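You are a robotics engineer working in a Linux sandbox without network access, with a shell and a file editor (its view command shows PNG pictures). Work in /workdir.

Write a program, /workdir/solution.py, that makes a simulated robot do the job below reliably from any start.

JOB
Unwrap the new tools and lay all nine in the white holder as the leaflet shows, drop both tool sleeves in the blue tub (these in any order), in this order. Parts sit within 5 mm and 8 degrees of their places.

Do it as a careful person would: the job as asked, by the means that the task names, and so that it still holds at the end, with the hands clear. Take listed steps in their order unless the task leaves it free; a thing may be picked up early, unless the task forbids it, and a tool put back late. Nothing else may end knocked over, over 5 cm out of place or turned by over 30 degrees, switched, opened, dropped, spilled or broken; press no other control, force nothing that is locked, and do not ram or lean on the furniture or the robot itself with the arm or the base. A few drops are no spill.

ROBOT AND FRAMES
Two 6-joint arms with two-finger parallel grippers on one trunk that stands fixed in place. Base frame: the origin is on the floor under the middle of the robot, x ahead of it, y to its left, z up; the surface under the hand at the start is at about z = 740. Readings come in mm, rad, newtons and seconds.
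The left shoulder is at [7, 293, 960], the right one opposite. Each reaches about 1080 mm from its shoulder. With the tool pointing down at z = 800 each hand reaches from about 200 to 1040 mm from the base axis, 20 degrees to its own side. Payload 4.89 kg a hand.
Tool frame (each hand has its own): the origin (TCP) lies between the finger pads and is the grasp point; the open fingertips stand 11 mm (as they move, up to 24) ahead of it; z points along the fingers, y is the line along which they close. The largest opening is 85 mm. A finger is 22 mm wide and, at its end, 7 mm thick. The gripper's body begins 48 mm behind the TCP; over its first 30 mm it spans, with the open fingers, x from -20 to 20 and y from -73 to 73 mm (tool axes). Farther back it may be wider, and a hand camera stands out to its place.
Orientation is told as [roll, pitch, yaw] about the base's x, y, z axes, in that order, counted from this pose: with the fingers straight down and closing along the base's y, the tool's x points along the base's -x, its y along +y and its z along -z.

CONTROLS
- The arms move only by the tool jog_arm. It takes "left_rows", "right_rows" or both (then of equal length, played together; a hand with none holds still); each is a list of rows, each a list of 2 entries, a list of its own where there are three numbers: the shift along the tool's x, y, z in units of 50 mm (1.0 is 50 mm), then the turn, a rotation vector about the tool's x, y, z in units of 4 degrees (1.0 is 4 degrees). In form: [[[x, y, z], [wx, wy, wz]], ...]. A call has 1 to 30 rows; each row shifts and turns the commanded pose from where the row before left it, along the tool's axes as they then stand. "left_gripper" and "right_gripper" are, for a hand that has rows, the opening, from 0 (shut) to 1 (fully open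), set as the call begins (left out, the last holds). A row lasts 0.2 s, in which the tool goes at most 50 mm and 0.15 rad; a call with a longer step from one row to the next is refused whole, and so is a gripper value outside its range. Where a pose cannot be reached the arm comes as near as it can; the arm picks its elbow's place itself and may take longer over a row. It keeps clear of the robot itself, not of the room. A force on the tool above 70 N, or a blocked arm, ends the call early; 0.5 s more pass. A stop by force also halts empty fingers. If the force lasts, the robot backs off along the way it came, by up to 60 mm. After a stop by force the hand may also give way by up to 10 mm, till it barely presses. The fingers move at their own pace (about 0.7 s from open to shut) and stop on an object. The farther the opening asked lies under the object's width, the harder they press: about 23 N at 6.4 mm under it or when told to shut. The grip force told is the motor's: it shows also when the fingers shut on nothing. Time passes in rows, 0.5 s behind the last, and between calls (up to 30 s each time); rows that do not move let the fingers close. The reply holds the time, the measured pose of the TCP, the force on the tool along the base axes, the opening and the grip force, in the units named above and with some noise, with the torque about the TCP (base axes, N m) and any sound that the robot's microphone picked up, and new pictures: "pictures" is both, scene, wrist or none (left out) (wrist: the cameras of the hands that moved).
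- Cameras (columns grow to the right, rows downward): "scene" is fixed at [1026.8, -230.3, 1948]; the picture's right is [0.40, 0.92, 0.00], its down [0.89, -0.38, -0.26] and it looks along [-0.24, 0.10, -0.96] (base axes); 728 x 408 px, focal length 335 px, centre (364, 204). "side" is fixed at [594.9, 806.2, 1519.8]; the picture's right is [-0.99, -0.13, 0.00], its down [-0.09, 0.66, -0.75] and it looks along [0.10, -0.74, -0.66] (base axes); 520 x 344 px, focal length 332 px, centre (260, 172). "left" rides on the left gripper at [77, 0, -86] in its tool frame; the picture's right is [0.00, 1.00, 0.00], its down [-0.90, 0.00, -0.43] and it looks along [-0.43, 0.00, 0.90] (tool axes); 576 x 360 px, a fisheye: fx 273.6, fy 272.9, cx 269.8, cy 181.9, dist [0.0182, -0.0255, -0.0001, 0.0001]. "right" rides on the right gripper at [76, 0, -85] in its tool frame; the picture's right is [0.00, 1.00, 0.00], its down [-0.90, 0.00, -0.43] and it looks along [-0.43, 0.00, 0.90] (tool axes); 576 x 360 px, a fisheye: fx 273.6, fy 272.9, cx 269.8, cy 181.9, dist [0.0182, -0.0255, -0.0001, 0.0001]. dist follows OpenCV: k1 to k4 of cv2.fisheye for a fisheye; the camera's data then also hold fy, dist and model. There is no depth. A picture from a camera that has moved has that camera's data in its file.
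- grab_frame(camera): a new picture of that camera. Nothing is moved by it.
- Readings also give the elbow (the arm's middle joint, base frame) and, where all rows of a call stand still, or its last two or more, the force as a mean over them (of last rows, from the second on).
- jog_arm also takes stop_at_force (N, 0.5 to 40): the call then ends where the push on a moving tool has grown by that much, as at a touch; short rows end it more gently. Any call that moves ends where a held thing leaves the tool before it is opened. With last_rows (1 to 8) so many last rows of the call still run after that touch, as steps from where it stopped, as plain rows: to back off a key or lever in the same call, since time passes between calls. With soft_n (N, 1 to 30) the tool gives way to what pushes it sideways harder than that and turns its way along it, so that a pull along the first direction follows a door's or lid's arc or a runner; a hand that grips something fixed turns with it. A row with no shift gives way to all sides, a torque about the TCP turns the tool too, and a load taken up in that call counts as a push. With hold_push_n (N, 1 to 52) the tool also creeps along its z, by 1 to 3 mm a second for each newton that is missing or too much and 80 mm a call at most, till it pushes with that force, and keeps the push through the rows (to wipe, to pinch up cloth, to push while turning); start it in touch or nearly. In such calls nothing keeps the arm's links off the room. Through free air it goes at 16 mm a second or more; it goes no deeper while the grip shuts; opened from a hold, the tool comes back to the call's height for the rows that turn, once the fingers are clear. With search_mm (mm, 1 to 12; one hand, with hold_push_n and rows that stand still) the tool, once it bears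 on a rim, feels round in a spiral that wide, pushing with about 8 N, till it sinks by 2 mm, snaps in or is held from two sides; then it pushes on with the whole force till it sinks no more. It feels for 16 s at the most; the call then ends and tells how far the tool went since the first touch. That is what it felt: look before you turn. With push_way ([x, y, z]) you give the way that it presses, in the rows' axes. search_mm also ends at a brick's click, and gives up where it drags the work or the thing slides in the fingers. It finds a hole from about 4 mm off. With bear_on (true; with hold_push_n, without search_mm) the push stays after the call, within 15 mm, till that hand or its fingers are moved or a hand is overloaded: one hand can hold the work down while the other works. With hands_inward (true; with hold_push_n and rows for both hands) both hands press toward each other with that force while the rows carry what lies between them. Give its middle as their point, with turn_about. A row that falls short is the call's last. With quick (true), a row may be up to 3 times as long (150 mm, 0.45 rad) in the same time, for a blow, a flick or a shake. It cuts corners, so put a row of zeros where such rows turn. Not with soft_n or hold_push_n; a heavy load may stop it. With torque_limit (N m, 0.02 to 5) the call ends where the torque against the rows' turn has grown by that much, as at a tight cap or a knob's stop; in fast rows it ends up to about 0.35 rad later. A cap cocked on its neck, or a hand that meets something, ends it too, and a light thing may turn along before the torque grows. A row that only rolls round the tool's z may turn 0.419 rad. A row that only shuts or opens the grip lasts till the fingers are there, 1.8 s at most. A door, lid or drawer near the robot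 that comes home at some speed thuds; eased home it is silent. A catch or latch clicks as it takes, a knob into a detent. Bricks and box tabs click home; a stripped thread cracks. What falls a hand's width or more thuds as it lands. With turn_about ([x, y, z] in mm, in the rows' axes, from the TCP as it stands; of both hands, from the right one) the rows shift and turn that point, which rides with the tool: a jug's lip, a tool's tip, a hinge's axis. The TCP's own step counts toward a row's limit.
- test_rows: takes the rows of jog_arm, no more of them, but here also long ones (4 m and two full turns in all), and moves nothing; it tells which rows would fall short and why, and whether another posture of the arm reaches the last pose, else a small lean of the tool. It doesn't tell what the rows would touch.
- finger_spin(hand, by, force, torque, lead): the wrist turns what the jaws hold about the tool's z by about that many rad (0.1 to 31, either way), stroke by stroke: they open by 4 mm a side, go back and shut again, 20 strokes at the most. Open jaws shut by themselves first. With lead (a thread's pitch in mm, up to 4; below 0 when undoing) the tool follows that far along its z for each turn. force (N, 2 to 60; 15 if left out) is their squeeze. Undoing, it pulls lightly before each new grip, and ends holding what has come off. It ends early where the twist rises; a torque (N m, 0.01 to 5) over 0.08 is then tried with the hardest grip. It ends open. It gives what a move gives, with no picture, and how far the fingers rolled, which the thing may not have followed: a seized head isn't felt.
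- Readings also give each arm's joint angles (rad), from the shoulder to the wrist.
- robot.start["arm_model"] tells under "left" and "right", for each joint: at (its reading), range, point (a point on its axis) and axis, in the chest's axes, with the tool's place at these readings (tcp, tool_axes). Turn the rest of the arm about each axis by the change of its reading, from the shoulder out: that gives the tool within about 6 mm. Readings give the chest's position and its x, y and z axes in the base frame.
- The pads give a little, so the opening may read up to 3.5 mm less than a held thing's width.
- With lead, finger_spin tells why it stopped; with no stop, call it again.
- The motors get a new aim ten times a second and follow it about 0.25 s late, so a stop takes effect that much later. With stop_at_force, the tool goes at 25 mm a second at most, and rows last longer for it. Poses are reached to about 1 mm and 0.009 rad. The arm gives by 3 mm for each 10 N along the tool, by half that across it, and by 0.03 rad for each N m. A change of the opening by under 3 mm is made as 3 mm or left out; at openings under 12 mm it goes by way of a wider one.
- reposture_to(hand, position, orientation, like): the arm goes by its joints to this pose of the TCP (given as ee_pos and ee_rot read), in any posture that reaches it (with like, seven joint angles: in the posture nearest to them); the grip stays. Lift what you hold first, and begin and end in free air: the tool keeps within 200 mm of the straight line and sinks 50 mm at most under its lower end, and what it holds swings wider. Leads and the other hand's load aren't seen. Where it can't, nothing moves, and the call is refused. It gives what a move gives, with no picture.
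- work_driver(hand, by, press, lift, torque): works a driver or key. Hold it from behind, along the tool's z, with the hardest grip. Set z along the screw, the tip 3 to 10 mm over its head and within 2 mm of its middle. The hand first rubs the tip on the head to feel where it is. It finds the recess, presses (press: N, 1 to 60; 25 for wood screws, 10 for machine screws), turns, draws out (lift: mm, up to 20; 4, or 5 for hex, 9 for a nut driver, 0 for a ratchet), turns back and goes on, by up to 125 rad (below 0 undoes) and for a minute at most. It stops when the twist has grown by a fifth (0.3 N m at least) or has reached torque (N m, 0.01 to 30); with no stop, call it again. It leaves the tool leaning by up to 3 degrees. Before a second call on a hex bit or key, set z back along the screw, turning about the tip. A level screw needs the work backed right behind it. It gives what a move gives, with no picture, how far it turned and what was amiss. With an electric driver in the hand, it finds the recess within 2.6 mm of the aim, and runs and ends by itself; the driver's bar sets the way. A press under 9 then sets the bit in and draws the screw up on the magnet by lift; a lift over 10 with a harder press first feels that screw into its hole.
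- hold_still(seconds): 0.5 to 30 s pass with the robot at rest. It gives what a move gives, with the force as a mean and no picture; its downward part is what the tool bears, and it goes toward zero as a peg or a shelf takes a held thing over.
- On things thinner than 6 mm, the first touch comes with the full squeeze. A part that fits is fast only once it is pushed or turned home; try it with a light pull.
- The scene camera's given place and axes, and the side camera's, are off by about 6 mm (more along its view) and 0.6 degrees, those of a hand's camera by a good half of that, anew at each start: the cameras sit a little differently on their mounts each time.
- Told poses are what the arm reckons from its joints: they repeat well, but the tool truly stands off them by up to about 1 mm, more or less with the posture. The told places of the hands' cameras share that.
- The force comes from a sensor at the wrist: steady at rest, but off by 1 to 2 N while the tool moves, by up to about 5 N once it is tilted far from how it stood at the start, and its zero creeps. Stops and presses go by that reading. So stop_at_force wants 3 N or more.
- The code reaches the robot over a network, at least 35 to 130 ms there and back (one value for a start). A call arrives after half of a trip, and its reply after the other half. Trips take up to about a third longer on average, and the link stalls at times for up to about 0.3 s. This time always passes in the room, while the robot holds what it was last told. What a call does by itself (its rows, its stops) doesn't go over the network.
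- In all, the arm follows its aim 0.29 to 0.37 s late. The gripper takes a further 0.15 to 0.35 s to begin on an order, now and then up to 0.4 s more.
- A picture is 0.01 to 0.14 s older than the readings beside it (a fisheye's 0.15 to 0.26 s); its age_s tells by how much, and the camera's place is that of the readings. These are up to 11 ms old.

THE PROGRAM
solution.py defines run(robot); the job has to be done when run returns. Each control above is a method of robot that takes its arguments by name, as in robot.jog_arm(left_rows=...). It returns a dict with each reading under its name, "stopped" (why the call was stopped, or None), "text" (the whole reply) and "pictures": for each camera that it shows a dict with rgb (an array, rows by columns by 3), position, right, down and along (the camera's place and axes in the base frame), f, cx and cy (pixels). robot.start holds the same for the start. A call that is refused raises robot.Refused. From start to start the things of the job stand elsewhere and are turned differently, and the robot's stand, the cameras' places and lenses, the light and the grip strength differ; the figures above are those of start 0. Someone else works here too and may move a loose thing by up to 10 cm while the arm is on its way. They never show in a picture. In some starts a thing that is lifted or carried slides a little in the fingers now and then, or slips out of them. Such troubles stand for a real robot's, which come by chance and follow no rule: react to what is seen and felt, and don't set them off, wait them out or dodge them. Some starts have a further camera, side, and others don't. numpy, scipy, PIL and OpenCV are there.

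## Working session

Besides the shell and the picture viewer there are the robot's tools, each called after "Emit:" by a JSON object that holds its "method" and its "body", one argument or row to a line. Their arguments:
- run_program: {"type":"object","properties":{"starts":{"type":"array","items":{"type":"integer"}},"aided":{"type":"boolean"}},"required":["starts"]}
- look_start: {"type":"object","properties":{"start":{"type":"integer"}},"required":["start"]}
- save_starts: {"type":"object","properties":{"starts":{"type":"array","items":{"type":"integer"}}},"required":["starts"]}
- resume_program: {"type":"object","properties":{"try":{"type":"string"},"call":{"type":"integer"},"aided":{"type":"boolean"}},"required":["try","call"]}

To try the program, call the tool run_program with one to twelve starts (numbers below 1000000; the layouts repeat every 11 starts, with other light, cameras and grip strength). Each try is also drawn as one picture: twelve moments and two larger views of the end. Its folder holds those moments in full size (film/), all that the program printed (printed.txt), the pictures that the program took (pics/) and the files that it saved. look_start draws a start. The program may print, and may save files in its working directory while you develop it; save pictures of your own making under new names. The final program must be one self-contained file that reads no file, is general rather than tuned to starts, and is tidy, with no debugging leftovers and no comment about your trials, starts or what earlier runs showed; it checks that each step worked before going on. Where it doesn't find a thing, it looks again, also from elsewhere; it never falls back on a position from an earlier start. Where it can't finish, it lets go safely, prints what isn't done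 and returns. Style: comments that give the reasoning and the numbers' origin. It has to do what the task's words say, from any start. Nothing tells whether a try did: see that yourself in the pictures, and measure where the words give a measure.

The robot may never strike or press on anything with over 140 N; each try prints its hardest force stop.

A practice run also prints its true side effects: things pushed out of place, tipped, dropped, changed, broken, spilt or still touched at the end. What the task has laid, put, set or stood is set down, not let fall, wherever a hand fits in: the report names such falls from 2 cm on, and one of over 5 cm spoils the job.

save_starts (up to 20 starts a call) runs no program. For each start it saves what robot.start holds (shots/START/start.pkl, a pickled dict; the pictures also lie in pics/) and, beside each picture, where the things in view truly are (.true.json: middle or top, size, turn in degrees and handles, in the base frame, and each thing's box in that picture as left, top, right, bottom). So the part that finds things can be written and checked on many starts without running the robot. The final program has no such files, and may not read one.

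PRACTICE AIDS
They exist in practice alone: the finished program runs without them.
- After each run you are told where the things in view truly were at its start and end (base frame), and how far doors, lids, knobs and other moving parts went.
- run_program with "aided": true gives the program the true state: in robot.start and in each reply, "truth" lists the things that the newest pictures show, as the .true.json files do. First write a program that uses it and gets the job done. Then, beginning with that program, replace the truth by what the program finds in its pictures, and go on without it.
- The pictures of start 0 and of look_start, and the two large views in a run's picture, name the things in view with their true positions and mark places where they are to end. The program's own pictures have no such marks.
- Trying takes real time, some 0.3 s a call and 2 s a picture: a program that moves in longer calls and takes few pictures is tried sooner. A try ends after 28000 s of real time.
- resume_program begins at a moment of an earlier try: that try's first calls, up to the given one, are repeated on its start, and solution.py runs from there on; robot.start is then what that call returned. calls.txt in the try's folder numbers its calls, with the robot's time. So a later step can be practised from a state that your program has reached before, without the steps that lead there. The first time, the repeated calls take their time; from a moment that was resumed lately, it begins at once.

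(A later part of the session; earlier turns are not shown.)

```bash
cd /workdir && cat src/70_job.py src/debug.py
```

```text
# ----------------------------------------------------------------------------------------------
# The job. One arm works at a time and the other waits far off, for the hands can hit each other.
# The left arm serves what the leaflet puts on the left, the pot brushes; the right arm the rest.
# ----------------------------------------------------------------------------------------------

TABLE = 740.0  # as stated; each arm then feels for the true height
# Stations (x, y, yaw in the holder's frame) from which a hand's camera sees its half of the table,
# and the ranges of x and y that are searched there.
STATIONS = {'left': ((0, 430, 0), (130, 430, 0), (60, 480, 90)),
            'right': ((-10, -450, 0), (170, -450, 0), (200, -520, 90), (200, -330, 90),
                      (190, -120, 90))}
HALVES = {'left': ((-180, 280), (-30, 620)), 'right': ((-180, 500), (-620, 60))}
# Where the tips of the empty sleeves wait, on the side table, until all tools are laid.
SLEEVE_RESTS = {'long sleeve': (-105, -990), 'short sleeve': (0, -800)}


class Job:
    def __init__(self, robot):
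        self.robot = robot
        self.left, self.right = self.arms = Arm(robot, 'left'), Arm(robot, 'right')
        self.seen = {}      # where each thing was last seen
        self.aim = {}       # for each part laid: how far off its place to aim the next time
        self.binned = {}    # for each sleeve let go in the tub: how much film was seen there
        self.todo = ['finding the holder', *(f'laying the {name}' for name in PLACES),
                     *(f'dropping the {name} in the tub' for name in SLEEVES)]

    # ---- Order of work -------------------------------------------------------------------------

    def work(self):
        self.find_holder()
        if not all(self.persist(self.calibrate, arm) for arm in self.arms):
            return
        self.tick('finding the holder', True)
        self.survey(self.right, [*SLEEVES, 'tub', *list(PLACES)[3:]], 0)
        emptied = [name for name in SLEEVES if self.persist(self.unwrap, name)]
        self.lay_all()
        self.lay_all()  # a later step, or someone else, may have disturbed an earlier one
        for name in emptied:
            self.tick(f'dropping the {name} in the tub', self.persist(self.drop_in_tub, name))

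    def lay_all(self):
        for name in PLACES:
            self.tick(f'laying the {name}', self.persist(self.lay, name, 9))

    def tick(self, task, done):
        self.todo = [other for other in self.todo if other != task] + ([] if done else [task])

    def persist(self, step, subject, tries=6):
        """Each step looks first, and tells whether its work is done; if not, it acts once."""
        for attempt in range(tries):
            try:
                if step(subject, attempt):
                    return True
            except (Trouble, self.robot.Refused) as trouble:
                print(f'Trying again: {trouble}')
                self.free_hands()
        return False

    def free_hands(self):
        """Sets down by touch whatever a hand holds, opens the fingers and draws them out."""
        for arm in self.arms:
            with suppress(Trouble, self.robot.Refused):
                if arm.holder is not None and arm.pose[2] < arm.table + 280:
                    if arm.shut and arm.width > 0.7:
                        arm.feel(raised(arm.pose, arm.table + 26 - arm.pose[2]))
                    arm.grip(arm.width + 15)
                    arm.move(arm.drawn_in(raised(arm.pose, 70)), step=20)

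    def park(self, arm):
        home = pose((520, 520 * arm.sign, TABLE + 310))
        if arm.holder is not None and apart(arm.pose, home) > 10:
            arm.travel(home, opening=85)

    def use(self, arm):
        self.park(self.right if arm is self.left else self.left)
        return arm

    def arm_for(self, name):
        return self.use(self.left if name in POT_BRUSHES else self.right)

    # ---- The holder, and the cameras' calibration on it ------------------------------------------

    def find_holder(self):
        views = [arm.view(self.robot.start) for arm in self.arms]
        for x, y in ((640, 0), (560, 120), (720, -80), (None, None)):
            holder, score = search_holder(views, TABLE + PLATE_THICKNESS)
            if score > 0.4:  # the holder scores about 0.6
                self.left.holder = self.right.holder = holder
                return
            if x:
                for arm in self.arms:
                    arm.move(pose((x, y + 260 * arm.sign, TABLE + 340)))
                views = [arm.look() for arm in self.arms]
        raise Trouble('the holder is not to be seen')

    def calibrate(self, arm, attempt):
        """Looks at the holder from several heights and sides, and feels the plate's height."""
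        self.use(arm)
        middle, bare = (130, (-5, 80)) if arm is self.left else (-140, (10, -150))
        views = []
        for x, y, z, yaw in ((80, 0, 230, 0), (90, 0, 90, 0), (10, 0, 100, 0), (40, 40, 110, 90),
                             (40, -40, 220, -90), (40, -40, 110, -90), (0, 0, 130, -150)):
            station = pose((x - 15 * attempt, middle + y * arm.sign, z), yaw * arm.sign)
            arm.move(compose(arm.holder, station), opening=85)
            views.append(arm.look())
        holder, fix, marks = fit_holder(views, arm.holder, np.zeros(6), (14, 8, 5, 3))
        if marks < 200:  # a good fit has about three times as many
            raise Trouble("the holder's walls do not match")
        touch = compose(holder, pose((*bare, fingertip(0))))
        arm.move(raised(touch, 90), raised(touch, 20), opening=0)
        if arm.feel(raised(touch, -15)) < 2:
            raise Trouble('the plate was not felt')
        holder[2] = arm.pose[2] - fingertip(0)
        arm.move(raised(touch, 90), opening=85)
        arm.holder, arm.fix, _ = fit_holder(views, holder, fix, (4, 3, 2))
        arm.white = arm.white * plate_colour(views, arm.holder)
        return True

    # ---- Finding things ------------------------------------------------------------------------

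    def obstacles(self, arm, moving):
        return fixtures(arm.holder) + [box(KINDS[name], at) for name, at in self.seen.items()
                                       if name != moving]

    def on_plate(self, arm, name, at):
        points = local(arm.holder, apply(at, part_cloud(name)))
        return (abs(points[:, :2]) < PLATE).all(1).mean() > 0.1

    def is_taken(self, name, at):
        """Whether what shows at a pose is a twin of the thing, or a sleeve, already known there."""
        twins = VEGETABLE_BRUSHES if name in VEGETABLE_BRUSHES else SLEEVES
        return any((abs(local(self.seen[other], at[:3])[:2]) < np.divide(KINDS[other].size[:2], 2)).all()
                   for other in twins if other != name and other in self.seen)

    def measure(self, arm, name, views, guess):
        """On the table a thing's height and tilt are known; on the plate they must be seen."""
        kind = KINDS[name]
        height, pitch, spread = arm.table + kind.rest[0], kind.rest[1], (10, 10, 0.3, 0.3, 0.3, 10)
        if name in PLACES and self.on_plate(arm, name, guess):
            height, pitch, spread = arm.holder[2] + PLACES[name][2], 0, (10, 10, 6, 3, 6, 10)
        ray = np.mean([view.origin for view in views], 0) - guess[:3]
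        guess = pose(guess[:3] + ray * (height - guess[2]) / ray[2], guess[5], pitch)
        return fit(views, kind.shape, guess, spread, 8 if name in PLACES else 14)

    def spot(self, arm, name, views, frame, xs, ys):
        """Finds a thing within the ranges xs, ys of a frame, and notes where it is."""
        kind, last = KINDS[name], self.seen.get(name)
        area = grid(pose((*frame[:2], arm.table + kind.rest[0]), arm.holder[5]), xs, ys, STEP)
        guesses = [guess for _, guess in search(views, kind, area) if not self.is_taken(name, guess)]
        best, best_merit = None, 0.3 if name in SLEEVES else 0.45  # sleeves bend
        for rank, guess in enumerate(guesses[:3] + ([] if last is None else [last])):
            at, share = self.measure(arm, name, views, guess)
            # Of twins, the one nearest to the last place is meant. The last place itself serves
            # only where the search sees nothing, since a handle's sides fit anywhere along it.
            merit = share - 0.03 * rank - (0 if last is None else apart(at, last) / 1500)
            if merit > best_merit and not (name in SLEEVES and self.on_plate(arm, name, at)):
                best, best_merit = at, merit
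        if best is not None:
            self.seen[name] = best
        return best

    def survey(self, arm, names, attempt):
        """Looks over an arm's half of the table, from other stations at each attempt."""
        self.use(arm)
        shift = np.array([(0, 0, 0), (-50, -70 * arm.sign, -50), (20, 40 * arm.sign, 30)][attempt])
        stations = list(STATIONS[arm.side])
        xs, ys = HALVES[arm.side]
        if attempt:  # a thing may have slipped over the holder, or on the way to the side table
            stations += [(60, 130 * arm.sign, 0)] + [(0, -760, 0)] * (arm is self.right)
            ys = (-1050, ys[1]) if arm is self.right else ys
        views = []
        for x, y, yaw in stations:
            arm.travel(compose(arm.holder, pose(shift + (x, y, 230), yaw)), opening=85)
            views.append(arm.look())
        for name in names:
            self.seen.pop(name, None)
        for name in names:
            self.spot(arm, name, views, arm.holder, xs, ys)

    def look_over(self, arm, name):
        """Views of a thing from just far enough to show all of it; two where depth is wanted."""
        kind, at = KINDS[name], self.seen[name]
        target = arm.wound(level(at), kind.period, limit=150)
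        tool = arm.aimed(target, max(120, 0.65 * kind.size[0]))
        arm.travel(tool, opening=85)
        views = [arm.look()]
        if name in PLACES and self.on_plate(arm, name, at):
            arm.move(arm.drawn_in(compose(tool, pose((25, 75 * arm.sign, 0)))))
            views.append(arm.look())
        return views

    def inspect(self, arm, name):
        """Finds a thing anew from close by: it may have been moved by 10 cm since it was seen.
        Returns its pose and the view."""
        attempts = iter(range(3))
        for _ in range(7):
            if name in self.seen:
                last, views = self.seen[name], self.look_over(arm, name)
                reach = 120 + KINDS[name].size[0] / 2
                at = self.spot(arm, name, views, last, (-reach, reach), (-reach, reach))
                if at is not None:
                    if apart(at, last) < 25 and abs(wrap(at[5] - last[5], KINDS[name].period)) < 30:
                        return at, views[0]
                    continue
            attempt = next(attempts, None)
            if attempt is None:
                break
            kin = POT_BRUSHES if name in POT_BRUSHES else ()
            self.survey(arm, [name] + [n for n in kin if n != name and n not in self.seen], attempt)
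        raise Trouble(f'the {name} is not to be found')

    # ---- Laying a part -------------------------------------------------------------------------

    def lay(self, name, attempt):
        arm, kind = self.arm_for(name), KINDS[name]
        place = compose(arm.holder, pose(PLACES[name]))
        if 'tub' in self.seen and name not in self.aim and apart(self.seen.get(name, place),
                                                                 self.seen['tub']) < 330:
            self.inspect(self.use(self.right), 'tub')  # the one high thing that can be moved
        at, _ = self.inspect(self.use(arm), name)
        miss = at - place
        miss[5] = wrap(miss[5], kind.period)
        # Of the 5 mm and 8 degrees allowed, a part is left for the error of measuring.
        share = 0.6 if attempt < 4 else 0.85
        if max(math.hypot(*miss[:2]), abs(miss[2]) * 0.8) < 5 * share and max(abs(miss[3:])) < 8 * share:
            return True

        boxes = self.obstacles(arm, name)
        if self.on_plate(arm, name, at):  # the fingers fit between the fittings, or feel them
            boxes, at = boxes[2:], np.r_[at[:3], 0, at[4:]]
        grip = upright_grip(arm, kind, at, [] if apart(at, place) < 15 else boxes)
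        if grip is None:
            self.fetch(arm, name, at, boxes)
            return False
        if name in self.aim and apart(at, place) < 10:
            self.aim[name] = np.clip(self.aim[name] - 0.6 * miss * [1, 1, 0, 0, 0, 0], -4, 4)
        held = self.pick(arm, name, at, grip)
        place[5] += 180 * round((held[5] + arm.holder[5]) / 180) * (kind.period == 180)
        self.put(arm, name, held, place + self.aim.setdefault(name, np.zeros(6)), True)
        return False

    def fetch(self, arm, name, at, boxes):
        """Moves a part that cannot be taken upright to a place where it can."""
        grips = list(islice(other_grips(arm, KINDS[name], at, boxes), 12))
        for spot in islice(free_spots(arm, name, at, boxes), 40):
            for grip in grips:
                there = compose(spot, compose(inverse(at), grip.tool))
                if is_free(arm, arm.wound(there), grip.opening, boxes):
                    return self.put(arm, name, self.pick(arm, name, at, grip), spot, False)
        raise Trouble(f'there is no way to take the {name}')

    def pick(self, arm, name, at, grip):
        """Grips a part and returns its pose in the hand. The last 85 mm, from over the height of
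        the tub's rim, go by touch."""
        arm.travel(raised(grip.tool, 85), opening=grip.opening)
        if arm.feel(raised(grip.tool, 45), grip.tool, force=5) > 5:
            raise Trouble(f'the fingers met something beside the {name}')
        arm.grip(0)
        if abs(arm.width - grip.width) > 4.5:
            raise Trouble(f'the fingers closed to {arm.width:.0f} mm at the {name}')
        return compose(inverse(raised(grip.tool, arm.pose[2] - grip.tool[2])), at)

    def put(self, arm, name, held, goal, exactly):
        """Carries a part to its goal and sets it down by touch."""
        kind, width = KINDS[name], arm.width
        try:
            end = arm.wound(compose(goal, inverse(held)))
            arm.move(*carry_way(arm, name, held, end, self.obstacles(arm, name)), step=25)
            # A part that lands high stands on a wall: it is lifted and tried a little aside.
            for aside in ((0, 0), (0, 0), (2.5, 0), (-2.5, 0), (0, 2.5), (0, -2.5)):
                if abs(arm.width - width) > 5:
                    raise Trouble(f'the {name} slipped out')
                if exactly:
                    held = self.in_hand(arm, kind, held)
                end = arm.wound(compose(compose(goal, pose((*aside, 0))), inverse(held)))
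                arm.move(raised(end, arm.pose[2] - end[2]))
                arm.feel(raised(end, -8))
                if not exactly or arm.pose[2] < end[2] + 4.5 or aside[1] < 0:
                    break
                arm.move(raised(arm.pose, 14))
        finally:
            self.seen[name] = raised(compose(arm.pose, held), min(0, end[2] - arm.pose[2]))
        arm.grip(arm.width + 10)
        arm.move(arm.drawn_in(raised(arm.pose, 60)), step=20)

    def in_hand(self, arm, kind, held):
        """The pads fix a part sideways and in yaw, but it may slide along them or pivot."""
        at, share = fit([arm.look()], kind.shaded or kind.shape, compose(arm.pose, held),
                        (8, 0.3, 1.5, 0.3, 3, 0.3), 9)
        return compose(inverse(arm.pose), at) if share > 0.35 else held

    # ---- The sleeves ---------------------------------------------------------------------------

    def pinch(self, arm, point, opening):
        """Closes the fingers on film lying on the table; their tips sweep 0.6 mm over it.
        Returns the tool's pose. Pinched film reads over 1.2 mm, empty fingers read 0."""
        tool = arm.wound(pose((*point[:2], arm.table + fingertip(0) + 0.6), point[5]))
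        if not arm.reaches(raised(tool, 50)):
            raise Trouble('the sleeve lies out of reach')
        arm.travel(raised(tool, 85), opening=opening)
        arm.move(raised(tool, 40))
        arm.feel(tool, force=6)
        arm.grip(0)
        if not 0.7 < arm.width < 6:
            raise Trouble(f'the fingers closed to {arm.width:.0f} mm on the sleeve')
        return tool

    def look_at_end(self, arm, point):
        """A view from nearly straight above, in which the film's height does not matter."""
        arm.travel(arm.wound(compose(point, pose((45, 0, 110))), limit=165), opening=85)
        return arm.look()

    def unwrap(self, name, attempt):
        """Pulls a sleeve off by its closed tip. Raising the tip first lets the tool slide out of
        the mouth by its own weight; its head never leaves the table."""
        arm, kind = self.use(self.right), KINDS[name]
        inside = [tool for tool in SLEEVES[name] if tool not in self.seen]
        if inside and attempt:
            self.survey(arm, inside, attempt % 3)
            inside = [tool for tool in inside if tool not in self.seen]
        if not inside:
            return True
        at, _ = self.inspect(arm, name)
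        length = kind.size[0]
        if 'ladle' not in inside:
            view = self.look_at_end(arm, compose(at, pose((length / 2 - 20, 0, 0))))
            side = snag_side(view, kind, at)
            if side:
                self.free_snag(arm, find_corner(view, kind, at, side), side)
                at, _ = self.inspect(arm, name)
        tip = find_tip(self.look_at_end(arm, compose(at, pose((-length / 2, 0, 0)))), kind, at)

        # The pulling hand can't see past its sleeve, so the other watches from over the holder.
        watch = pose((local(arm.holder, at[:3])[0], -190, 200), -90, -25)
        self.left.travel(compose(self.left.holder, watch))
        tool = self.pinch(arm, tip, 40)

        def way(*steps):  # in sleeve's lengths, toward the mouth and up
            return [arm.drawn_in(compose(tool, pose((x * length, 0, z * length)))) for x, z in steps]

        arm.move(*way((0.1, 0.55), (-0.5, 0.45), (-0.95, 0.35)), step=20)
        del self.seen[name]
        views, reach = [self.left.look()], (-length * 0.8, length * 0.8)
        if all(self.spot(self.left, content, views, at, reach, reach) is None for content in inside):
            arm.move(*way((-0.3, 0.9), (0.45, 0.9), (0.1, 0.5), (0, 0.02)), step=20)
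            self.seen[name] = at
            raise Trouble(f'nothing came out of the {name}')

        rest = arm.wound(pose(apply(arm.holder, (*SLEEVE_RESTS[name], 18)), arm.holder[5] + 90))
        try:
            arm.move(raised(rest, 35), step=30)
            arm.feel(rest)
        finally:
            self.seen[name] = compose(pose((*arm.pose[:2], arm.table), arm.pose[5]),
                                      pose((length / 2, 0, kind.rest[0])))
        arm.grip(30)
        arm.move(raised(rest, 80))
        return True

    def free_snag(self, arm, corner, side):
        """Lifts the mouth's corner, so that the brush sinks away from it, and lays it down a
        little farther out, over the bristles."""
        tool = self.pinch(arm, corner, 25)
        arm.move(*(compose(tool, pose((x, y * side, z)))
                   for x, y, z in ((-30, 10, 90), (-5, 0, 25))), step=20)
        arm.move(compose(tool, pose((0, 12 * side, 2))), step=10)
        arm.grip(25)
        arm.move(raised(arm.pose, 80))

    def drop_in_tub(self, name, attempt):
        arm = self.use(self.right)
        at, view = self.inspect(arm, 'tub')
        if name in self.binned:
            within, beyond = film_at_tub(view, at, arm.holder)
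            if len(beyond) * STEP ** 2 > 150:
                self.tuck_in(arm, within, beyond)
                return False
            if len(within) > self.binned.pop(name) + 100:
                return True
        before = len(film_at_tub(view, at, arm.holder)[0])

        middle, _ = self.inspect(arm, name)
        tool = self.pinch(arm, arm.wound(middle, 180), KINDS[name].opening)
        # Pinched in the middle, a sleeve sticks out along the hand, so the hand is turned along
        # the tub. The way passes beside the holder, lest a slip put white on white.
        yaw = arm.wound(at, 180)[5]
        try:
            arm.move(arm.drawn_in(raised(tool, 150)), step=25)
            arm.move(*(arm.drawn_in(pose(apply(arm.holder, (x, y, 170)), turn)) for x, y, turn in
                       ((-20, -480, tool[5]), (210, -420, yaw))), step=35)
            arm.move(arm.aimed(pose(raised(at, 130)[:3], yaw), 30), step=35)
        finally:
            self.seen[name] = pose((*arm.pose[:2], middle[2]), arm.pose[5])
        self.spot(arm, 'tub', [arm.look()], at, (-250, 250), (-250, 250))
        if arm.width < 0.7:
            raise Trouble(f'the {name} slipped out')
        self.let_go_in_tub(arm, self.seen['tub'][:3])
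        self.binned[name] = before
        del self.seen[name]
        return False

    def into_tub(self, arm, point):
        """A pose with the fingertips over a point in the tub, as low as the rim allows."""
        at, (length, width, height) = self.seen['tub'], KINDS['tub'].size
        walls = [(compose(at, pose((x, y, height / 2))), 6 if x else length, 6 if y else width)
                 for x, y in ((length / 2, 0), (-length / 2, 0), (0, width / 2), (0, -width / 2))]
        tool = arm.aimed(pose(point, arm.wound(at, 180)[5]), fingertip(0))
        return raised(tool, max(0, headroom(apply(tool, hand_cloud(40)), walls, 10)))

    def let_go_in_tub(self, arm, point):
        tool = self.into_tub(arm, point + 10 * UP)
        arm.move(arm.drawn_in(raised(tool, 70)), step=25)
        arm.feel(raised(tool, 35), tool, force=6)
        arm.grip(40)
        arm.move(arm.drawn_in(raised(tool, 100)), step=25)

    def tuck_in(self, arm, within, beyond):
        """Takes hold of a sleeve that hangs over the rim, and draws it farther into the tub."""
        at = self.seen['tub']
        inner = np.subtract(KINDS['tub'].size, 70) / 2
        near = within[np.argsort(np.linalg.norm(within - beyond.mean(0), axis=1))[:400]].mean(0)
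        tool = self.into_tub(arm, apply(at, np.clip(local(at, near), -inner, inner)))
        arm.travel(raised(tool, 85), opening=60)
        arm.feel(tool, force=6)
        arm.grip(0)
        away = local(at, 2 * near - beyond.mean(0)) * [0.3, 0, 0]
        self.let_go_in_tub(arm, apply(at, away))


def run(robot):
    job = Job(robot)
    try:
        job.work()
    except (Trouble, robot.Refused) as trouble:
        print(f'Giving up: {trouble}')
        job.free_hands()
    for arm in job.arms:
        with suppress(Trouble, robot.Refused):
            job.park(arm)
    print('Not done: ' + ', '.join(job.todo) if job.todo else 'All done.')


# ======================= DEBUG (development only) =======================
import builtins, pickle, time, traceback
_LOG = open('log.txt', 'w'); _DATA = open('data.pkl', 'wb'); _T0 = time.time()
_S = dict(truth=[], t=0, n=0, stack=[], job=None, calls=0)
def _log(*a): builtins.print(f"{_S['t']:6.1f} {time.time() - _T0:5.0f} c{_S['calls']:<4d}" + ' ' * len(_S['stack']), *a, file=_LOG, flush=True)
def print(*a): builtins.print(*a); _log('PRINT', *a)
def _f(x):
    if isinstance(x, np.ndarray): return str(np.round(x, 1).tolist()) if x.size <= 6 else 'arr'
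    if isinstance(x, Arm): return x.side
    if isinstance(x, View): return f'v{getattr(x, "n", "")}'
    if isinstance(x, Grip): return 'grip' + _f(x.tool)
    if isinstance(x, Kind): return 'kind'
    if isinstance(x, (list, tuple)): return '(' + ','.join(map(_f, x)) + ')' if len(x) < 12 and not (x and isinstance(x[0], tuple) and len(x[0]) in (2, 3) and isinstance(x[0][0], np.ndarray)) else '..'
    if isinstance(x, float): return f'{x:.2f}'
    return str(x)
_KEY = {'orange': 'orange', 'blue': 'blue-h', 'green': 'green-h', 'ladle': 'ladle', 'red': 'red b', 'cream': 'cream', 'vegetable': 'teal veg', 'tub': 'blue tub', 'long': 'tool sleeve', 'short': 'tool sleeve'}
def _err(name, at):
    T = [pose(t['centre'], t.get('yaw', at[5]), -t.get('tilt', 0)) for t in _S['truth'] if _KEY[name.split()[0]] in t['name']]
    if not T: return ''
    t = min(T, key=lambda t: apart(t, at))
    return 'ERR ' + _f(np.r_[local(level(t), at[:3]), at[4] - t[4], wrap(at[5] - t[5], KINDS[name].period)])
def _trace(owner, name, entry=True):
    fn = getattr(owner, name) if owner else globals()[name]
    def w(*a, **k):
        if entry: _log('>', name, *map(_f, a[1:] if owner else a))
        _S['stack'].append(name)
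        try: r = fn(*a, **k)
        finally: _S['stack'].pop()
        if name == 'measure': _log('measure', a[2], _f(a[4]), '->', _f(r), _err(a[2], r[0]))
        elif name == 'spot': _log('spot', a[2], _f(r), _err(a[2], r) if r is not None else '')
        elif name == 'in_hand': _log('in_hand', _f(a[3]), '->', _f(r), _err(next(n for n in KINDS if KINDS[n] is a[2]), compose(a[1].pose, r)))
        elif name == 'search': _log('search', [(round(s, 2), *np.round(p[[0, 1, 5]]).astype(int).tolist()) for s, p in r[:4]])
        elif name == 'fit':
            if _S['stack'][-1:] == ['in_hand']: _log('share', _f(r[1]))
        elif name == 'feel': _log('feel', _f(a[-1]), 'at', _f(a[0].pose), 'left', _f(r))
        elif name == 'grip': _log('grip', _f(a[1]), '->', a[0].width)
        elif name == 'carry_way': _log('way', len(r), np.round(r[::2, 2] - 740).astype(int).tolist())
        elif name == 'film_at_tub': _log('film', len(r[0]), len(r[1]))
        elif r is not None: _log('<', name, _f(r))
        return r
    if owner: setattr(owner, name, w)
    else: globals()[name] = w
for _n in 'calibrate survey inspect lay fetch pick put pinch unwrap free_snag drop_in_tub let_go_in_tub tuck_in free_hands'.split(): _trace(Job, _n)
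for _n in 'measure spot in_hand'.split(): _trace(Job, _n, False)
for _n in 'feel grip'.split(): _trace(Arm, _n, False)
for _n in 'search fit search_holder fit_holder plate_colour find_tip snag_side find_corner carry_way film_at_tub'.split(): _trace(None, _n, False)
_view = Arm.view
def _v(self, reply):
    v = _view(self, reply); v.n = _S['n']; _S['n'] += 1
    _S['truth'] = reply.get('truth', [])
    p = dict(v.picture); p['rgb'] = cv2.imencode('.png', p['rgb'])[1]
    pickle.dump(dict(n=v.n, hand=self.side, pic=p, tool=self.pose, w=self.width, fix=self.fix, white=self.white, H=self.holder, truth=_S['truth'], stack=list(_S['stack']), subject=_S.get('subject'), seen=dict(_S['job'].seen)), _DATA); _DATA.flush()
    _log(f'view v{v.n}', self.side, _f(self.pose))
    return v
Arm.view = _v
_persist = Job.persist
def _p(self, step, subject, *a):
    _S['subject'] = _f(subject); return _persist(self, step, subject, *a)
Job.persist = _p
_init = Job.__init__
def _i(self, robot): _S['job'] = self; _init(self, robot)
Job.__init__ = _i
class _Robot:
    def __init__(s, r): s._r = r; s.start = r.start; s.Refused = r.Refused
    def __getattr__(s, n):
        def call(**k):
            rep = getattr(s._r, n)(**k); _S['calls'] += 1; _S['t'] = rep.get('t', _S['t'])
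            if rep.get('stopped') and ('stop_at_force' not in k or 'left the' in rep['stopped']): _log('STOPPED', rep['stopped'])
            if 'sound' in rep.get('text', ''): _log('SOUND', [l for l in rep['text'].splitlines() if 'sound' in l])
            return rep
        return call
_run = run
def run(robot):
    try: _run(_Robot(robot))
    except Exception: _log(traceback.format_exc()); raise
```

```bash
cd /workdir && wc -l runs/013_start*/log.txt && ls runs/013_start0 && cut -c1-220 runs/013_start0/log.txt | sed -n 1,130p
```

```text
  2748 runs/013_start0/log.txt
  2231 runs/013_start3/log.txt
  3323 runs/013_start9/log.txt
  8302 total
calls.txt
data.pkl
film
film.png
log.txt
pics
printed.txt
solution.py
   0.0     0 c0    view v0 left [555.8, 65.7, 1086.4, 0.0, 0.0, -0.2]
   0.0     0 c0    view v1 right [594.0, -463.0, 1086.2, 0.1, -0.1, 0.0]
   0.0     0 c0    < search_holder ([710.0, -66.0, 750.0, 0.0, 0.0, 0.0],0.68)
   0.0     0 c0    > calibrate left 0
   4.8     4 c4     view v2 left [789.7, 63.4, 979.7, 0.0, 0.0, -0.2]
   7.7     7 c7     view v3 left [800.8, 64.6, 840.2, 0.0, 0.0, -0.2]
  10.3    10 c10    view v4 left [720.0, 63.8, 850.4, 0.0, 0.0, 0.3]
  14.9    13 c13    view v5 left [749.4, 103.9, 859.2, 0.1, 0.1, 90.0]
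  21.9    18 c16    view v6 left [750.5, 23.0, 969.0, 0.3, 0.0, -89.8]
  24.6    20 c19    view v7 left [749.0, 24.5, 860.8, -0.2, 0.2, -89.8]
  28.4    23 c22    view v8 left [710.2, 64.0, 879.3, 0.1, 0.1, -150.3]
  28.4    24 c22    < fit_holder ([704.6, -63.0, 750.0, 0.0, 0.0, -0.0],[0.1, 1.1, -3.4, 0.3, 0.1, 0.3],784)
  36.6    29 c24    feel [699.6, 17.0, 759.9, 0.0, 0.0, -0.0] at [699.8, 17.0, 774.0, 0.0, 0.3, 0.0] left 14.10
  38.0    30 c25    < fit_holder ([704.6, -62.9, 749.1, 0.0, 0.0, -0.0],[0.2, 0.7, -2.5, 0.3, 0.1, 0.4],785)
  38.0    30 c25    < plate_colour [1.0, 1.0, 1.0]
  38.0    30 c25   < calibrate True
  38.0    30 c25   > calibrate right 0
  47.1    36 c29    view v9 right [789.7, -206.4, 979.0, -0.1, 0.2, 0.0]
  49.9    39 c32    view v10 right [800.0, -205.5, 840.6, 0.1, -0.2, 0.0]
  52.7    41 c35    view v11 right [720.4, -206.8, 849.9, -0.1, 0.3, 0.0]
  57.3    44 c38    view v12 right [750.3, -245.7, 859.4, 0.1, 0.1, -89.8]
  64.2    49 c41    view v13 right [749.8, -165.4, 970.5, -0.1, 0.1, 89.8]
  66.8    51 c44    view v14 right [750.1, -166.1, 860.8, -0.1, 0.1, 89.8]
  70.7    55 c47    view v15 right [710.1, -206.4, 879.3, -0.1, -0.3, 150.2]
  70.7    55 c47    < fit_holder ([706.7, -64.2, 750.0, 0.0, 0.0, -0.3],[-0.1, -0.3, -10.7, 0.0, -0.1, -0.2],708)
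  78.6    61 c49    feel [716.0, -214.2, 759.9, 0.0, 0.0, -0.3] at [716.0, -214.4, 774.5, -0.1, 0.0, -0.1] left 14.60
  80.0    62 c50    < fit_holder ([706.7, -64.2, 749.6, 0.0, 0.0, -0.2],[-0.1, -0.5, -10.3, 0.0, -0.1, -0.2],716)
  80.0    62 c50    < plate_colour [1.0, 1.0, 1.0]
  80.0    62 c50   < calibrate True
  80.0    62 c50   > survey right (long sleeve,short sleeve,tub,ladle,red basting brush,cream basting brush,vegetable brush 1,vegetable brush 2,vegetable brush 3) 0
  84.2    65 c53    view v16 right [693.6, -514.1, 979.5, 0.0, -0.1, -0.3]
  87.3    68 c56    view v17 right [875.1, -515.5, 979.7, 0.1, -0.1, -0.3]
  91.9    72 c59    view v18 right [904.2, -585.4, 979.9, -0.1, 0.2, 89.5]
  95.0    74 c62    view v19 right [904.8, -395.2, 979.9, 0.2, -0.2, 90.0]
  98.2    77 c65    view v20 right [896.0, -184.5, 979.0, 0.2, 0.0, 89.9]
  98.2    78 c65     search [(0.84, 615, -504, 90), (0.63, 713, -506, 90), (0.54, 590, -128, 85), (0.53, 818, -149, 265)]
  98.2    78 c65     measure long sleeve [614.9, -503.8, 745.6, 0.0, 0.0, 90.0] -> ([613.5, -507.4, 742.7, -0.1, -0.1, 90.4],0.78) ERR [-2.4, -0.5, -3.3, -0.1, 0.0]
  98.2    79 c65     measure long sleeve [712.9, -506.3, 745.6, 0.0, 0.0, 90.0] -> ([707.8, -507.4, 745.5, 0.0, 0.1, 91.9],0.26) ERR [-33.2, 6.4, -0.5, 0.1, 0.0]
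  98.2    79 c65     measure long sleeve [590.4, -127.7, 745.6, 0.0, 0.0, 85.0] -> ([594.5, -153.4, 745.6, 0.0, 0.0, 84.9],0.35) ERR [308.8, 146.5, -0.4, 0.0, 0.0]
  98.2    79 c65    spot long sleeve [613.5, -507.4, 742.7, -0.1, -0.1, 90.4] ERR [-2.4, -0.5, -3.3, -0.1, 0.0]
  98.2    79 c65     search [(0.96, 713, -476, 90), (0.68, 617, -544, 90), (0.57, 591, -94, 85), (0.56, 615, -470, 90)]
  98.2    79 c65     measure short sleeve [713.0, -476.3, 745.6, 0.0, 0.0, 90.0] -> ([713.1, -476.6, 745.5, 0.1, -0.2, 90.3],0.93) ERR [-2.6, -0.1, -0.5, -0.2, 0.0]
  98.2    80 c65     measure short sleeve [590.6, -93.7, 745.6, 0.0, 0.0, 85.0] -> ([589.3, -103.9, 745.6, -0.0, 0.0, 83.5],0.29) ERR [353.8, 164.5, -0.4, 0.0, 0.0]
  98.2    80 c65     measure short sleeve [822.6, -92.7, 745.6, 0.0, 0.0, 100.0] -> ([821.1, -99.8, 745.7, -0.0, -0.0, 96.1],0.32) ERR [360.6, -147.2, -0.3, -0.0, 0.0]
  98.2    80 c65    spot short sleeve [713.1, -476.6, 745.5, 0.1, -0.2, 90.3] ERR [-2.6, -0.1, -0.5, -0.2, 0.0]
  98.2    80 c65     search [(0.47, 1132, -140, 90), (0.42, 986, -209, 95)]
  98.2    80 c65     measure tub [1132.4, -140.0, 777.1, 0.0, 0.0, 90.0] -> ([1102.7, -108.3, 777.1, -0.0, -0.0, 107.2],0.26) ERR [-69.6, -61.0, 0.1, -0.0, -89.8]
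  98.2    81 c65     measure tub [986.1, -209.4, 777.1, 0.0, 0.0, 95.0] -> ([984.4, -182.2, 777.2, 0.1, 0.0, 106.3],0.17) ERR [65.2, -24.9, 0.2, 0.0, 89.3]
  98.2    81 c65    spot tub None 
  98.2    82 c65     search [(0.43, 690, -278, 0), (0.43, 1012, -673, 180), (0.39, 946, -673, 180), (0.39, 666, -338, 180)]
  98.2    82 c65     measure ladle [689.8, -278.2, 745.6, 0.0, -13.0, 0.0] -> ([697.3, -291.0, 757.6, -38.3, -6.7, 4.6],0.54) ERR [201.0, -84.3, 11.6, 6.3, -85.4]
  98.2    82 c65     measure ladle [1012.2, -673.5, 745.6, 0.0, -13.0, 180.0] -> ([1014.2, -670.9, 745.6, -0.0, -13.0, 181.0],0.33) ERR [-178.9, -401.2, -0.4, 0.0, 91.0]
  98.2    83 c65     measure ladle [946.2, -673.2, 745.6, 0.0, -13.0, 180.0] -> ([941.2, -674.5, 745.6, 0.0, -13.0, 176.4],0.33) ERR [-182.5, -328.2, -0.4, 0.0, 86.4]
  98.2    83 c65    spot ladle [697.3, -291.0, 757.6, -38.3, -6.7, 4.6] ERR [201.0, -84.3, 11.6, 6.3, -85.4]
  98.2    85 c65     search [(0.85, 785, -513, 85), (0.21, 780, -607, 270)]
  98.2    85 c65     measure red basting brush [784.8, -512.5, 745.6, 0.0, 0.0, 85.0] -> ([786.2, -510.0, 747.0, -0.0, 0.0, 84.1],0.92) ERR [0.1, -1.2, 1.0, 0.0, 0.1]
  98.2    85 c65     measure red basting brush [780.4, -606.5, 745.6, 0.0, 0.0, 270.0] -> ([776.9, -599.6, 745.7, 0.0, 0.1, 264.3],0.32) ERR [-89.9, -1.3, -0.3, 0.1, -179.7]
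  98.2    85 c65    spot red basting brush [786.2, -510.0, 747.0, -0.0, 0.0, 84.1] ERR [0.1, -1.2, 1.0, 0.0, 0.1]
  98.2    86 c65     search [(0.24, 528, -605, 270)]
  98.2    86 c65     measure cream basting brush [528.4, -605.5, 745.6, 0.0, 0.0, 270.0] -> ([520.4, -604.5, 745.6, 0.0, 0.0, 271.9],0.19) ERR [-167.8, 185.7, -0.4, 0.0, -177.1]
  98.2    86 c65    spot cream basting brush None 
  98.2    87 c65     search [(0.79, 897, -475, 65), (0.72, 944, -345, 175), (0.63, 1065, -538, 35)]
  98.2    87 c65     measure vegetable brush 1 [897.0, -475.0, 751.6, 0.0, 0.0, 65.0] -> ([897.0, -474.8, 751.7, 0.0, 0.0, 63.9],0.85) ERR [-0.2, 2.1, -0.3, 0.0, 0.9]
  98.2    87 c65     measure vegetable brush 1 [943.5, -345.2, 751.6, 0.0, 0.0, 175.0] -> ([943.7, -345.6, 751.7, -0.0, -0.0, 172.7],0.85) ERR [-2.7, 0.3, -0.3, -0.0, -2.3]
  98.2    87 c65     measure vegetable brush 1 [1064.7, -537.7, 751.6, 0.0, 0.0, 35.0] -> ([1065.6, -537.5, 751.6, -0.0, 0.0, 39.2],0.87) ERR [1.1, -2.8, -0.4, 0.0, -0.8]
  98.2    87 c65    spot vegetable brush 1 [897.0, -474.8, 751.7, 0.0, 0.0, 63.9] ERR [-0.2, 2.1, -0.3, 0.0, 0.9]
  98.2    88 c65     search [(0.79, 897, -475, 65), (0.72, 944, -345, 175), (0.63, 1065, -538, 35)]
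  98.2    88 c65     measure vegetable brush 2 [943.5, -345.2, 751.6, 0.0, 0.0, 175.0] -> ([943.7, -345.6, 751.7, -0.0, -0.0, 172.7],0.85) ERR [-2.7, 0.3, -0.3, -0.0, -2.3]
  98.2    88 c65     measure vegetable brush 2 [1064.7, -537.7, 751.6, 0.0, 0.0, 35.0] -> ([1065.6, -537.5, 751.6, -0.0, 0.0, 39.2],0.87) ERR [1.1, -2.8, -0.4, 0.0, -0.8]
  98.2    88 c65    spot vegetable brush 2 [943.7, -345.6, 751.7, -0.0, -0.0, 172.7] ERR [-2.7, 0.3, -0.3, -0.0, -2.3]
  98.2    89 c65     search [(0.79, 897, -475, 65), (0.72, 944, -345, 175), (0.63, 1065, -538, 35)]
  98.2    89 c65     measure vegetable brush 3 [1064.7, -537.7, 751.6, 0.0, 0.0, 35.0] -> ([1065.6, -537.5, 751.6, -0.0, 0.0, 39.2],0.87) ERR [1.1, -2.8, -0.4, 0.0, -0.8]
  98.2    89 c65    spot vegetable brush 3 [1065.6, -537.5, 751.6, -0.0, 0.0, 39.2] ERR [1.1, -2.8, -0.4, 0.0, -0.8]
  98.2    89 c65   > unwrap long sleeve 0
  98.2    89 c65   < unwrap True
  98.2    89 c65   > unwrap short sleeve 0
  98.2    89 c65    > inspect right short sleeve
 111.3    97 c68     view v21 right [712.2, -476.6, 866.2, -0.4, 0.1, 90.0]
 111.3    97 c68      search [(0.96, 714, -474, 90), (0.69, 616, -539, 90), (0.66, 757, -304, 185), (0.63, 655, -303, 355)]
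 111.3    97 c68      measure short sleeve [714.1, -473.6, 745.6, 0.0, 0.0, 90.0] -> ([714.2, -477.8, 745.7, -0.0, -0.0, 90.0],0.87) ERR [-3.8, -1.2, -0.3, -0.0, 0.0]
 111.3    97 c68      measure short sleeve [756.8, -303.8, 745.6, 0.0, 0.0, 185.0] -> ([755.5, -305.5, 745.6, -0.0, 0.0, 183.1],0.58) ERR [-51.6, -165.9, -0.4, 0.0, 0.0]
 111.3    97 c68      measure short sleeve [654.8, -303.4, 745.6, 0.0, 0.0, 355.0] -> ([652.1, -305.5, 745.6, -0.0, 0.0, 356.7],0.59) ERR [-70.5, 164.7, -0.4, 0.0, 0.0]
 111.3    97 c68      measure short sleeve [713.1, -476.6, 745.5, 0.1, -0.2, 90.3] -> ([714.2, -477.8, 745.7, -0.0, -0.0, 90.0],0.88) ERR [-3.8, -1.2, -0.3, -0.0, 0.0]
 111.3    97 c68     spot short sleeve [714.2, -477.8, 745.7, -0.0, -0.0, 90.0] ERR [-3.8, -1.2, -0.3, -0.0, 0.0]
 111.3    97 c68    < inspect ([714.2, -477.8, 745.7, -0.0, -0.0, 90.0],v21)
 114.7   100 c71    view v22 right [714.5, -363.7, 855.1, 0.1, -0.2, 89.9]
 114.7   100 c71    < snag_side 0
 118.1   103 c74    view v23 right [714.5, -521.8, 856.2, 0.2, 0.2, 89.9]
 118.1   103 c74    < find_tip [714.8, -560.8, 743.6, 0.0, 0.0, 90.0]
 124.2   106 c75    > pinch right [714.8, -560.8, 743.6, 0.0, 0.0, 90.0] 40
 129.6   111 c78     feel [714.8, -560.8, 765.1, 0.0, 0.0, 90.0] at [715.1, -561.0, 765.2, -0.1, -0.1, 90.1] left 0.37
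 131.1   119 c79     grip 0 -> 1.6
 131.1   119 c79    < pinch [714.8, -560.8, 765.1, 0.0, 0.0, 90.0]
 136.2   156 c82    view v24 left [714.4, -252.7, 947.4, -0.2, -25.0, -89.7]
 136.2   157 c82     search [(0.81, 708, -448, 90), (0.34, 704, -378, 280), (0.28, 760, -446, 350), (0.26, 708, -490, 85)]
 136.2   157 c82     measure cream basting brush [707.8, -448.2, 745.1, 0.0, 0.0, 90.0] -> ([708.4, -441.9, 745.1, 0.0, 0.0, 88.8],0.79) ERR [0.1, 0.6, -0.9, 0.0, -0.2]
 136.2   157 c82     measure cream basting brush [703.9, -378.2, 745.1, 0.0, 0.0, 280.0] -> ([699.0, -359.5, 761.0, 0.0, 2.4, 306.0],0.17) ERR [82.3, 11.4, 15.0, 2.4, -143.0]
 136.2   157 c82     measure cream basting brush [759.8, -446.3, 745.1, 0.0, 0.0, 350.0] -> ([766.4, -447.1, 745.1, 0.0, 0.0, 352.2],0.27) ERR [-4.1, -57.5, -0.9, 0.0, -96.8]
 136.2   157 c82    spot cream basting brush [708.4, -441.9, 745.1, 0.0, 0.0, 88.8] ERR [0.1, 0.6, -0.9, 0.0, -0.2]
 141.0   183 c84    feel [703.4, -864.2, 767.6, 0.0, 0.0, 89.8] at [702.9, -864.4, 767.5, 0.2, 0.2, 89.6] left 0.52
 142.6   189 c85    grip 30 -> 29.7
 143.8   190 c86   < unwrap True
 143.8   190 c86   > lay orange pot brush 0
 148.4   192 c87    > inspect left orange pot brush
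 148.4   192 c87     > survey left (orange pot brush,blue pot brush,green pot brush) 0
 154.6   196 c90      view v25 left [706.7, 366.1, 978.8, -0.1, -0.1, -0.2]
 158.4   199 c93      view v26 left [834.8, 366.8, 978.7, 0.1, 0.3, -0.2]
 163.4   202 c96      view v27 left [764.9, 417.8, 979.7, -0.2, 0.0, 90.1]
 163.4   203 c96       search [(0.82, 883, 371, 80), (0.23, 873, 307, 80)]
 163.4   203 c96       measure orange pot brush [883.0, 370.9, 753.1, 0.0, -4.0, 80.0] -> ([881.8, 370.4, 753.1, 0.0, -4.0, 83.9],0.98) ERR [1.5, -0.6, -0.9, 0.0, -0.1]
 163.4   203 c96       measure orange pot brush [872.9, 306.9, 753.1, 0.0, -4.0, 80.0] -> ([873.9, 320.9, 753.1, 0.0, -4.0, 86.2],0.51) ERR [-48.6, 2.0, -0.9, -0.0, 2.2]
 163.4   203 c96      spot orange pot brush [881.8, 370.4, 753.1, 0.0, -4.0, 83.9] ERR [1.5, -0.6, -0.9, 0.0, -0.1]
 163.4   204 c96       search [(0.8, 617, 331, 90)]
 163.4   204 c96       measure blue pot brush [616.9, 331.1, 753.1, 0.0, -4.0, 90.0] -> ([618.5, 333.0, 753.1, 0.0, -4.0, 87.4],0.93) ERR [2.0, 1.6, -0.9, 0.0, 0.4]
 163.4   204 c96      spot blue pot brush [618.5, 333.0, 753.1, 0.0, -4.0, 87.4] ERR [2.0, 1.6, -0.9, 0.0, 0.4]
 163.4   204 c96       search [(0.83, 739, 351, 90)]
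 163.4   204 c96       measure green pot brush [739.0, 351.0, 753.1, 0.0, -4.0, 90.0] -> ([739.2, 351.6, 753.2, 0.0, -3.9, 90.0],0.99) ERR [1.6, 0.8, -0.8, 0.1, 0.0]
 163.4   204 c96      spot green pot brush [739.2, 351.6, 753.2, 0.0, -3.9, 90.0] ERR [1.6, 0.8, -0.8, 0.1, 0.0]
 168.5   208 c99     view v28 left [881.1, 370.5, 885.7, -0.1, 0.2, 83.9]
 168.5   208 c99      search [(0.82, 881, 372, 85), (0.24, 875, 308, 80)]
 168.5   208 c99      measure orange pot brush [881.3, 371.9, 753.1, 0.0, -4.0, 85.0] -> ([881.2, 370.5, 753.1, 0.0, -4.0, 83.7],0.96) ERR [1.5, -0.1, -0.9, 0.0, -0.3]
 168.5   208 c99      measure orange pot brush [875.2, 307.9, 753.1, 0.0, -4.0, 80.0] -> ([875.5, 330.8, 753.1, -0.0, -4.0, 85.9],0.46) ERR [-38.5, 1.4, -0.9, 0.0, 1.9]
 168.5   208 c99      measure orange pot brush [881.8, 370.4, 753.1, 0.0, -4.0, 83.9] -> ([881.2, 370.5, 753.1, 0.0, -4.0, 83.7],0.96) ERR [1.5, -0.1, -0.9, 0.0, -0.3]
 168.5   208 c99     spot orange pot brush [881.2, 370.5, 753.1, 0.0, -4.0, 83.7] ERR [1.5, -0.1, -0.9, 0.0, -0.3]
 168.5   208 c99    < inspect ([881.2, 370.5, 753.1, 0.0, -4.0, 83.7],v28)
 168.5   208 c99    > pick left orange pot brush [881.2, 370.5, 753.1, 0.0, -4.0, 83.7] grip[881.2, 370.5, 767.1, 0.0, 0.0, 83.7]
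 175.9   212 c101    feel [881.2, 370.5, 767.1, 0.0, 0.0, 83.7] at [881.7, 370.9, 767.0, 0.0, -0.2, 83.4] left 0.66
 178.2   214 c102    grip 0 -> 17.6
 178.2   214 c102   < pick [0.0, 0.0, -13.7, 0.0, -4.0, 0.0]
 178.2   214 c102   > put left orange pot brush [0.0, 0.0, -13.7, 0.0, -4.0, 0.0] [707.5, 161.3, 765.1, 0.0, 0.0, -0.0] True
```

```bash
cd /workdir && cat > tmp/lg.sh <<'E'
#!/bin/bash
# lg.sh RUN FROM TO [regex] : compact log between sim times
awk -v a=$2 -v b=$3 '$1>=a && $1<=b' runs/$1/log.txt | grep -E "${4:-spot|PRINT|> lay|in_hand|share|grip 0|> fetch|> unwrap|> drop|STOP|SOUND|snag|film|Trace|Error}" | sed -E 's/^ *([0-9]+)\.[0-9] +[0-9]+ +(c[0-9]+) +/\1 \2 /; s/, /,/g; s/ basting brush| pot brush|etable brush//; s/-0\.0/0/g; s/\.0([],])/\1/g' | cut -c1-170
E
chmod +x tmp/lg.sh; tmp/lg.sh 013_start0 168 330 | head -50; grep -n "> lay" runs/013_start0/log.txt | awk '{print $2,$7,$8,$9,$10}' | tr '\n' ';' | sed -E 's/ basting brush| pot brush|etable brush//g' | cut -c1-2500
```

```text
168 c99 spot orange [881.2,370.5,753.1,0,-4,83.7] ERR [1.5,-0.1,-0.9,0,-0.3]
178 c102 grip 0 -> 17.6
183 c105 share 0.92
183 c105 in_hand [0,0,-13.7,0,-4,0] -> [-0.4,0.6,-13.3,0,-3,0.2] ERR [1.8,-0.1,-1.9,2.3,-0.6]
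190 c109 > lay orange 1
195 c115 spot orange [707,160.7,766.8,-0.2,-0.3,0.1] ERR [1,-0.3,0.8,-0.3,0.1]
195 c115 > lay blue 0
200 c118 spot blue [619.3,331.8,753.1,0,-4,87] ERR [0.7,0.7,-0.9,0,0]
209 c121 grip 0 -> 17.6
215 c124 share 0.94
215 c124 in_hand [0,0,-14,0,-4,0] -> [0.4,0.2,-14.1,0,-3.8,0.5] ERR [1.5,-0.6,-2,-0.1,-0.2]
222 c128 > lay blue 1
228 c134 spot blue [707.7,66.1,766.8,-0.5,0.4,0] ERR [0.7,0.1,0.8,0.4,0]
228 c134 > lay green 0
234 c137 spot green [739.4,351.5,753.1,0,-4,90] ERR [1.5,0.6,-0.9,0,0]
243 c140 grip 0 -> 17.6
250 c143 share 0.94
250 c143 in_hand [0,0,-14.1,0,-4,0] -> [-0.8,0.3,-15.2,0,-4.7,0.2] ERR [0.4,-0.6,-2.8,0.3,-0.7]
257 c147 > lay green 1
263 c153 spot green [708.4,-30.5,767.1,-0.4,-0.3,-0.1] ERR [1.4,-0.5,1.1,-0.3,-0.1]
263 c153 > lay ladle 0
275 c160 spot ladle [683.7,-277,755.6,98.2,1,-8.1] ERR [215,-70.7,9.6,14,-98.1]
282 c162 PRINT Trying again: the fingers met something beside the ladle
285 c164 > lay ladle 1
290 c170 spot ladle None 
309 c185 spot ladle [698.1,-291.1,757.5,-33.1,-9.2,1.8] ERR [200.9,-85.1,11.5,3.8,-88.2]
318 c191 spot ladle [677,-289,757,-63.2,-0.6,8.6] ERR [203,-64,11,12.4,-81.4]
326 c194 grip 0 -> 0.0
326 c194 PRINT Trying again: the fingers closed to 0 mm at the ladle
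329 c196 > lay ladle 2
143.8 orange 0;190.1 orange 1;195.7 blue 0;222.2 blue 1;228.0 green 0;257.8 green 1;263.5 ladle 0  ;285.4 ladle 1  ;329.8 ladle 2  ;344.4 ladle 3  ;387.4 ladle 4  ;496.6 ladle 5  ;603.1 ladle 6  ;619.5 ladle 7  ;663.8 ladle 8  ;680.0 red 0;706.2 red 1;729.0 red 2;734.4 cream 0;760.7 cream 1;789.0 cream 2;812.4 cream 3;835.3 cream 4;858.9 cream 5;882.2 cream 6;910.6 cream 7;934.6 cream 8;958.1 veg 1 0;987.8 veg 1 1;926 brush 1 2 ;932 brush 2 0 ;941 brush 2 1 ;950 brush 2 2 ;958 brush 2 3 ;967 brush 2 4 ;975 brush 2 5 ;984 brush 2 6 ;993 brush 2 7 ;1002 brush 2 8 ;1011 brush 3 0 ;1031 brush 3 1 ;1090 brush 3 2 ;1147 brush 3 3 ;1189 brush 3 4 ;1193 0 ;1201 0 ;1206 0 ;1212 0   ;1229 1   ;1289 2   ;1344 3   ;1405 4   ;1477 5   ;1544 6   ;1615 7   ;1689 8   ;1755 0 ;1762 0 ;1782 1 ;1802 2 ;1823 3 ;1844 4 ;1864 5 ;1886 6 ;1907 7 ;1931 8 ;1953 brush 1 0 ;2009 brush 1 1 ;2064 brush 1 2 ;2116 brush 1 3 ;2171 brush 1 4 ;2177 brush 2 0 ;2187 brush 2 1 ;2195 brush 2 2 ;2205 brush 2 3 ;2215 brush 2 4 ;2224 brush 2 5 ;2232 brush 2 6 ;2242 brush 2 7 ;2293 brush 2 8 ;2299 brush 3 0 ;2348 brush 3 1 ;2403 brush 3 2 ;2456 brush 3 3 ;2513 brush 3 4 ;
```

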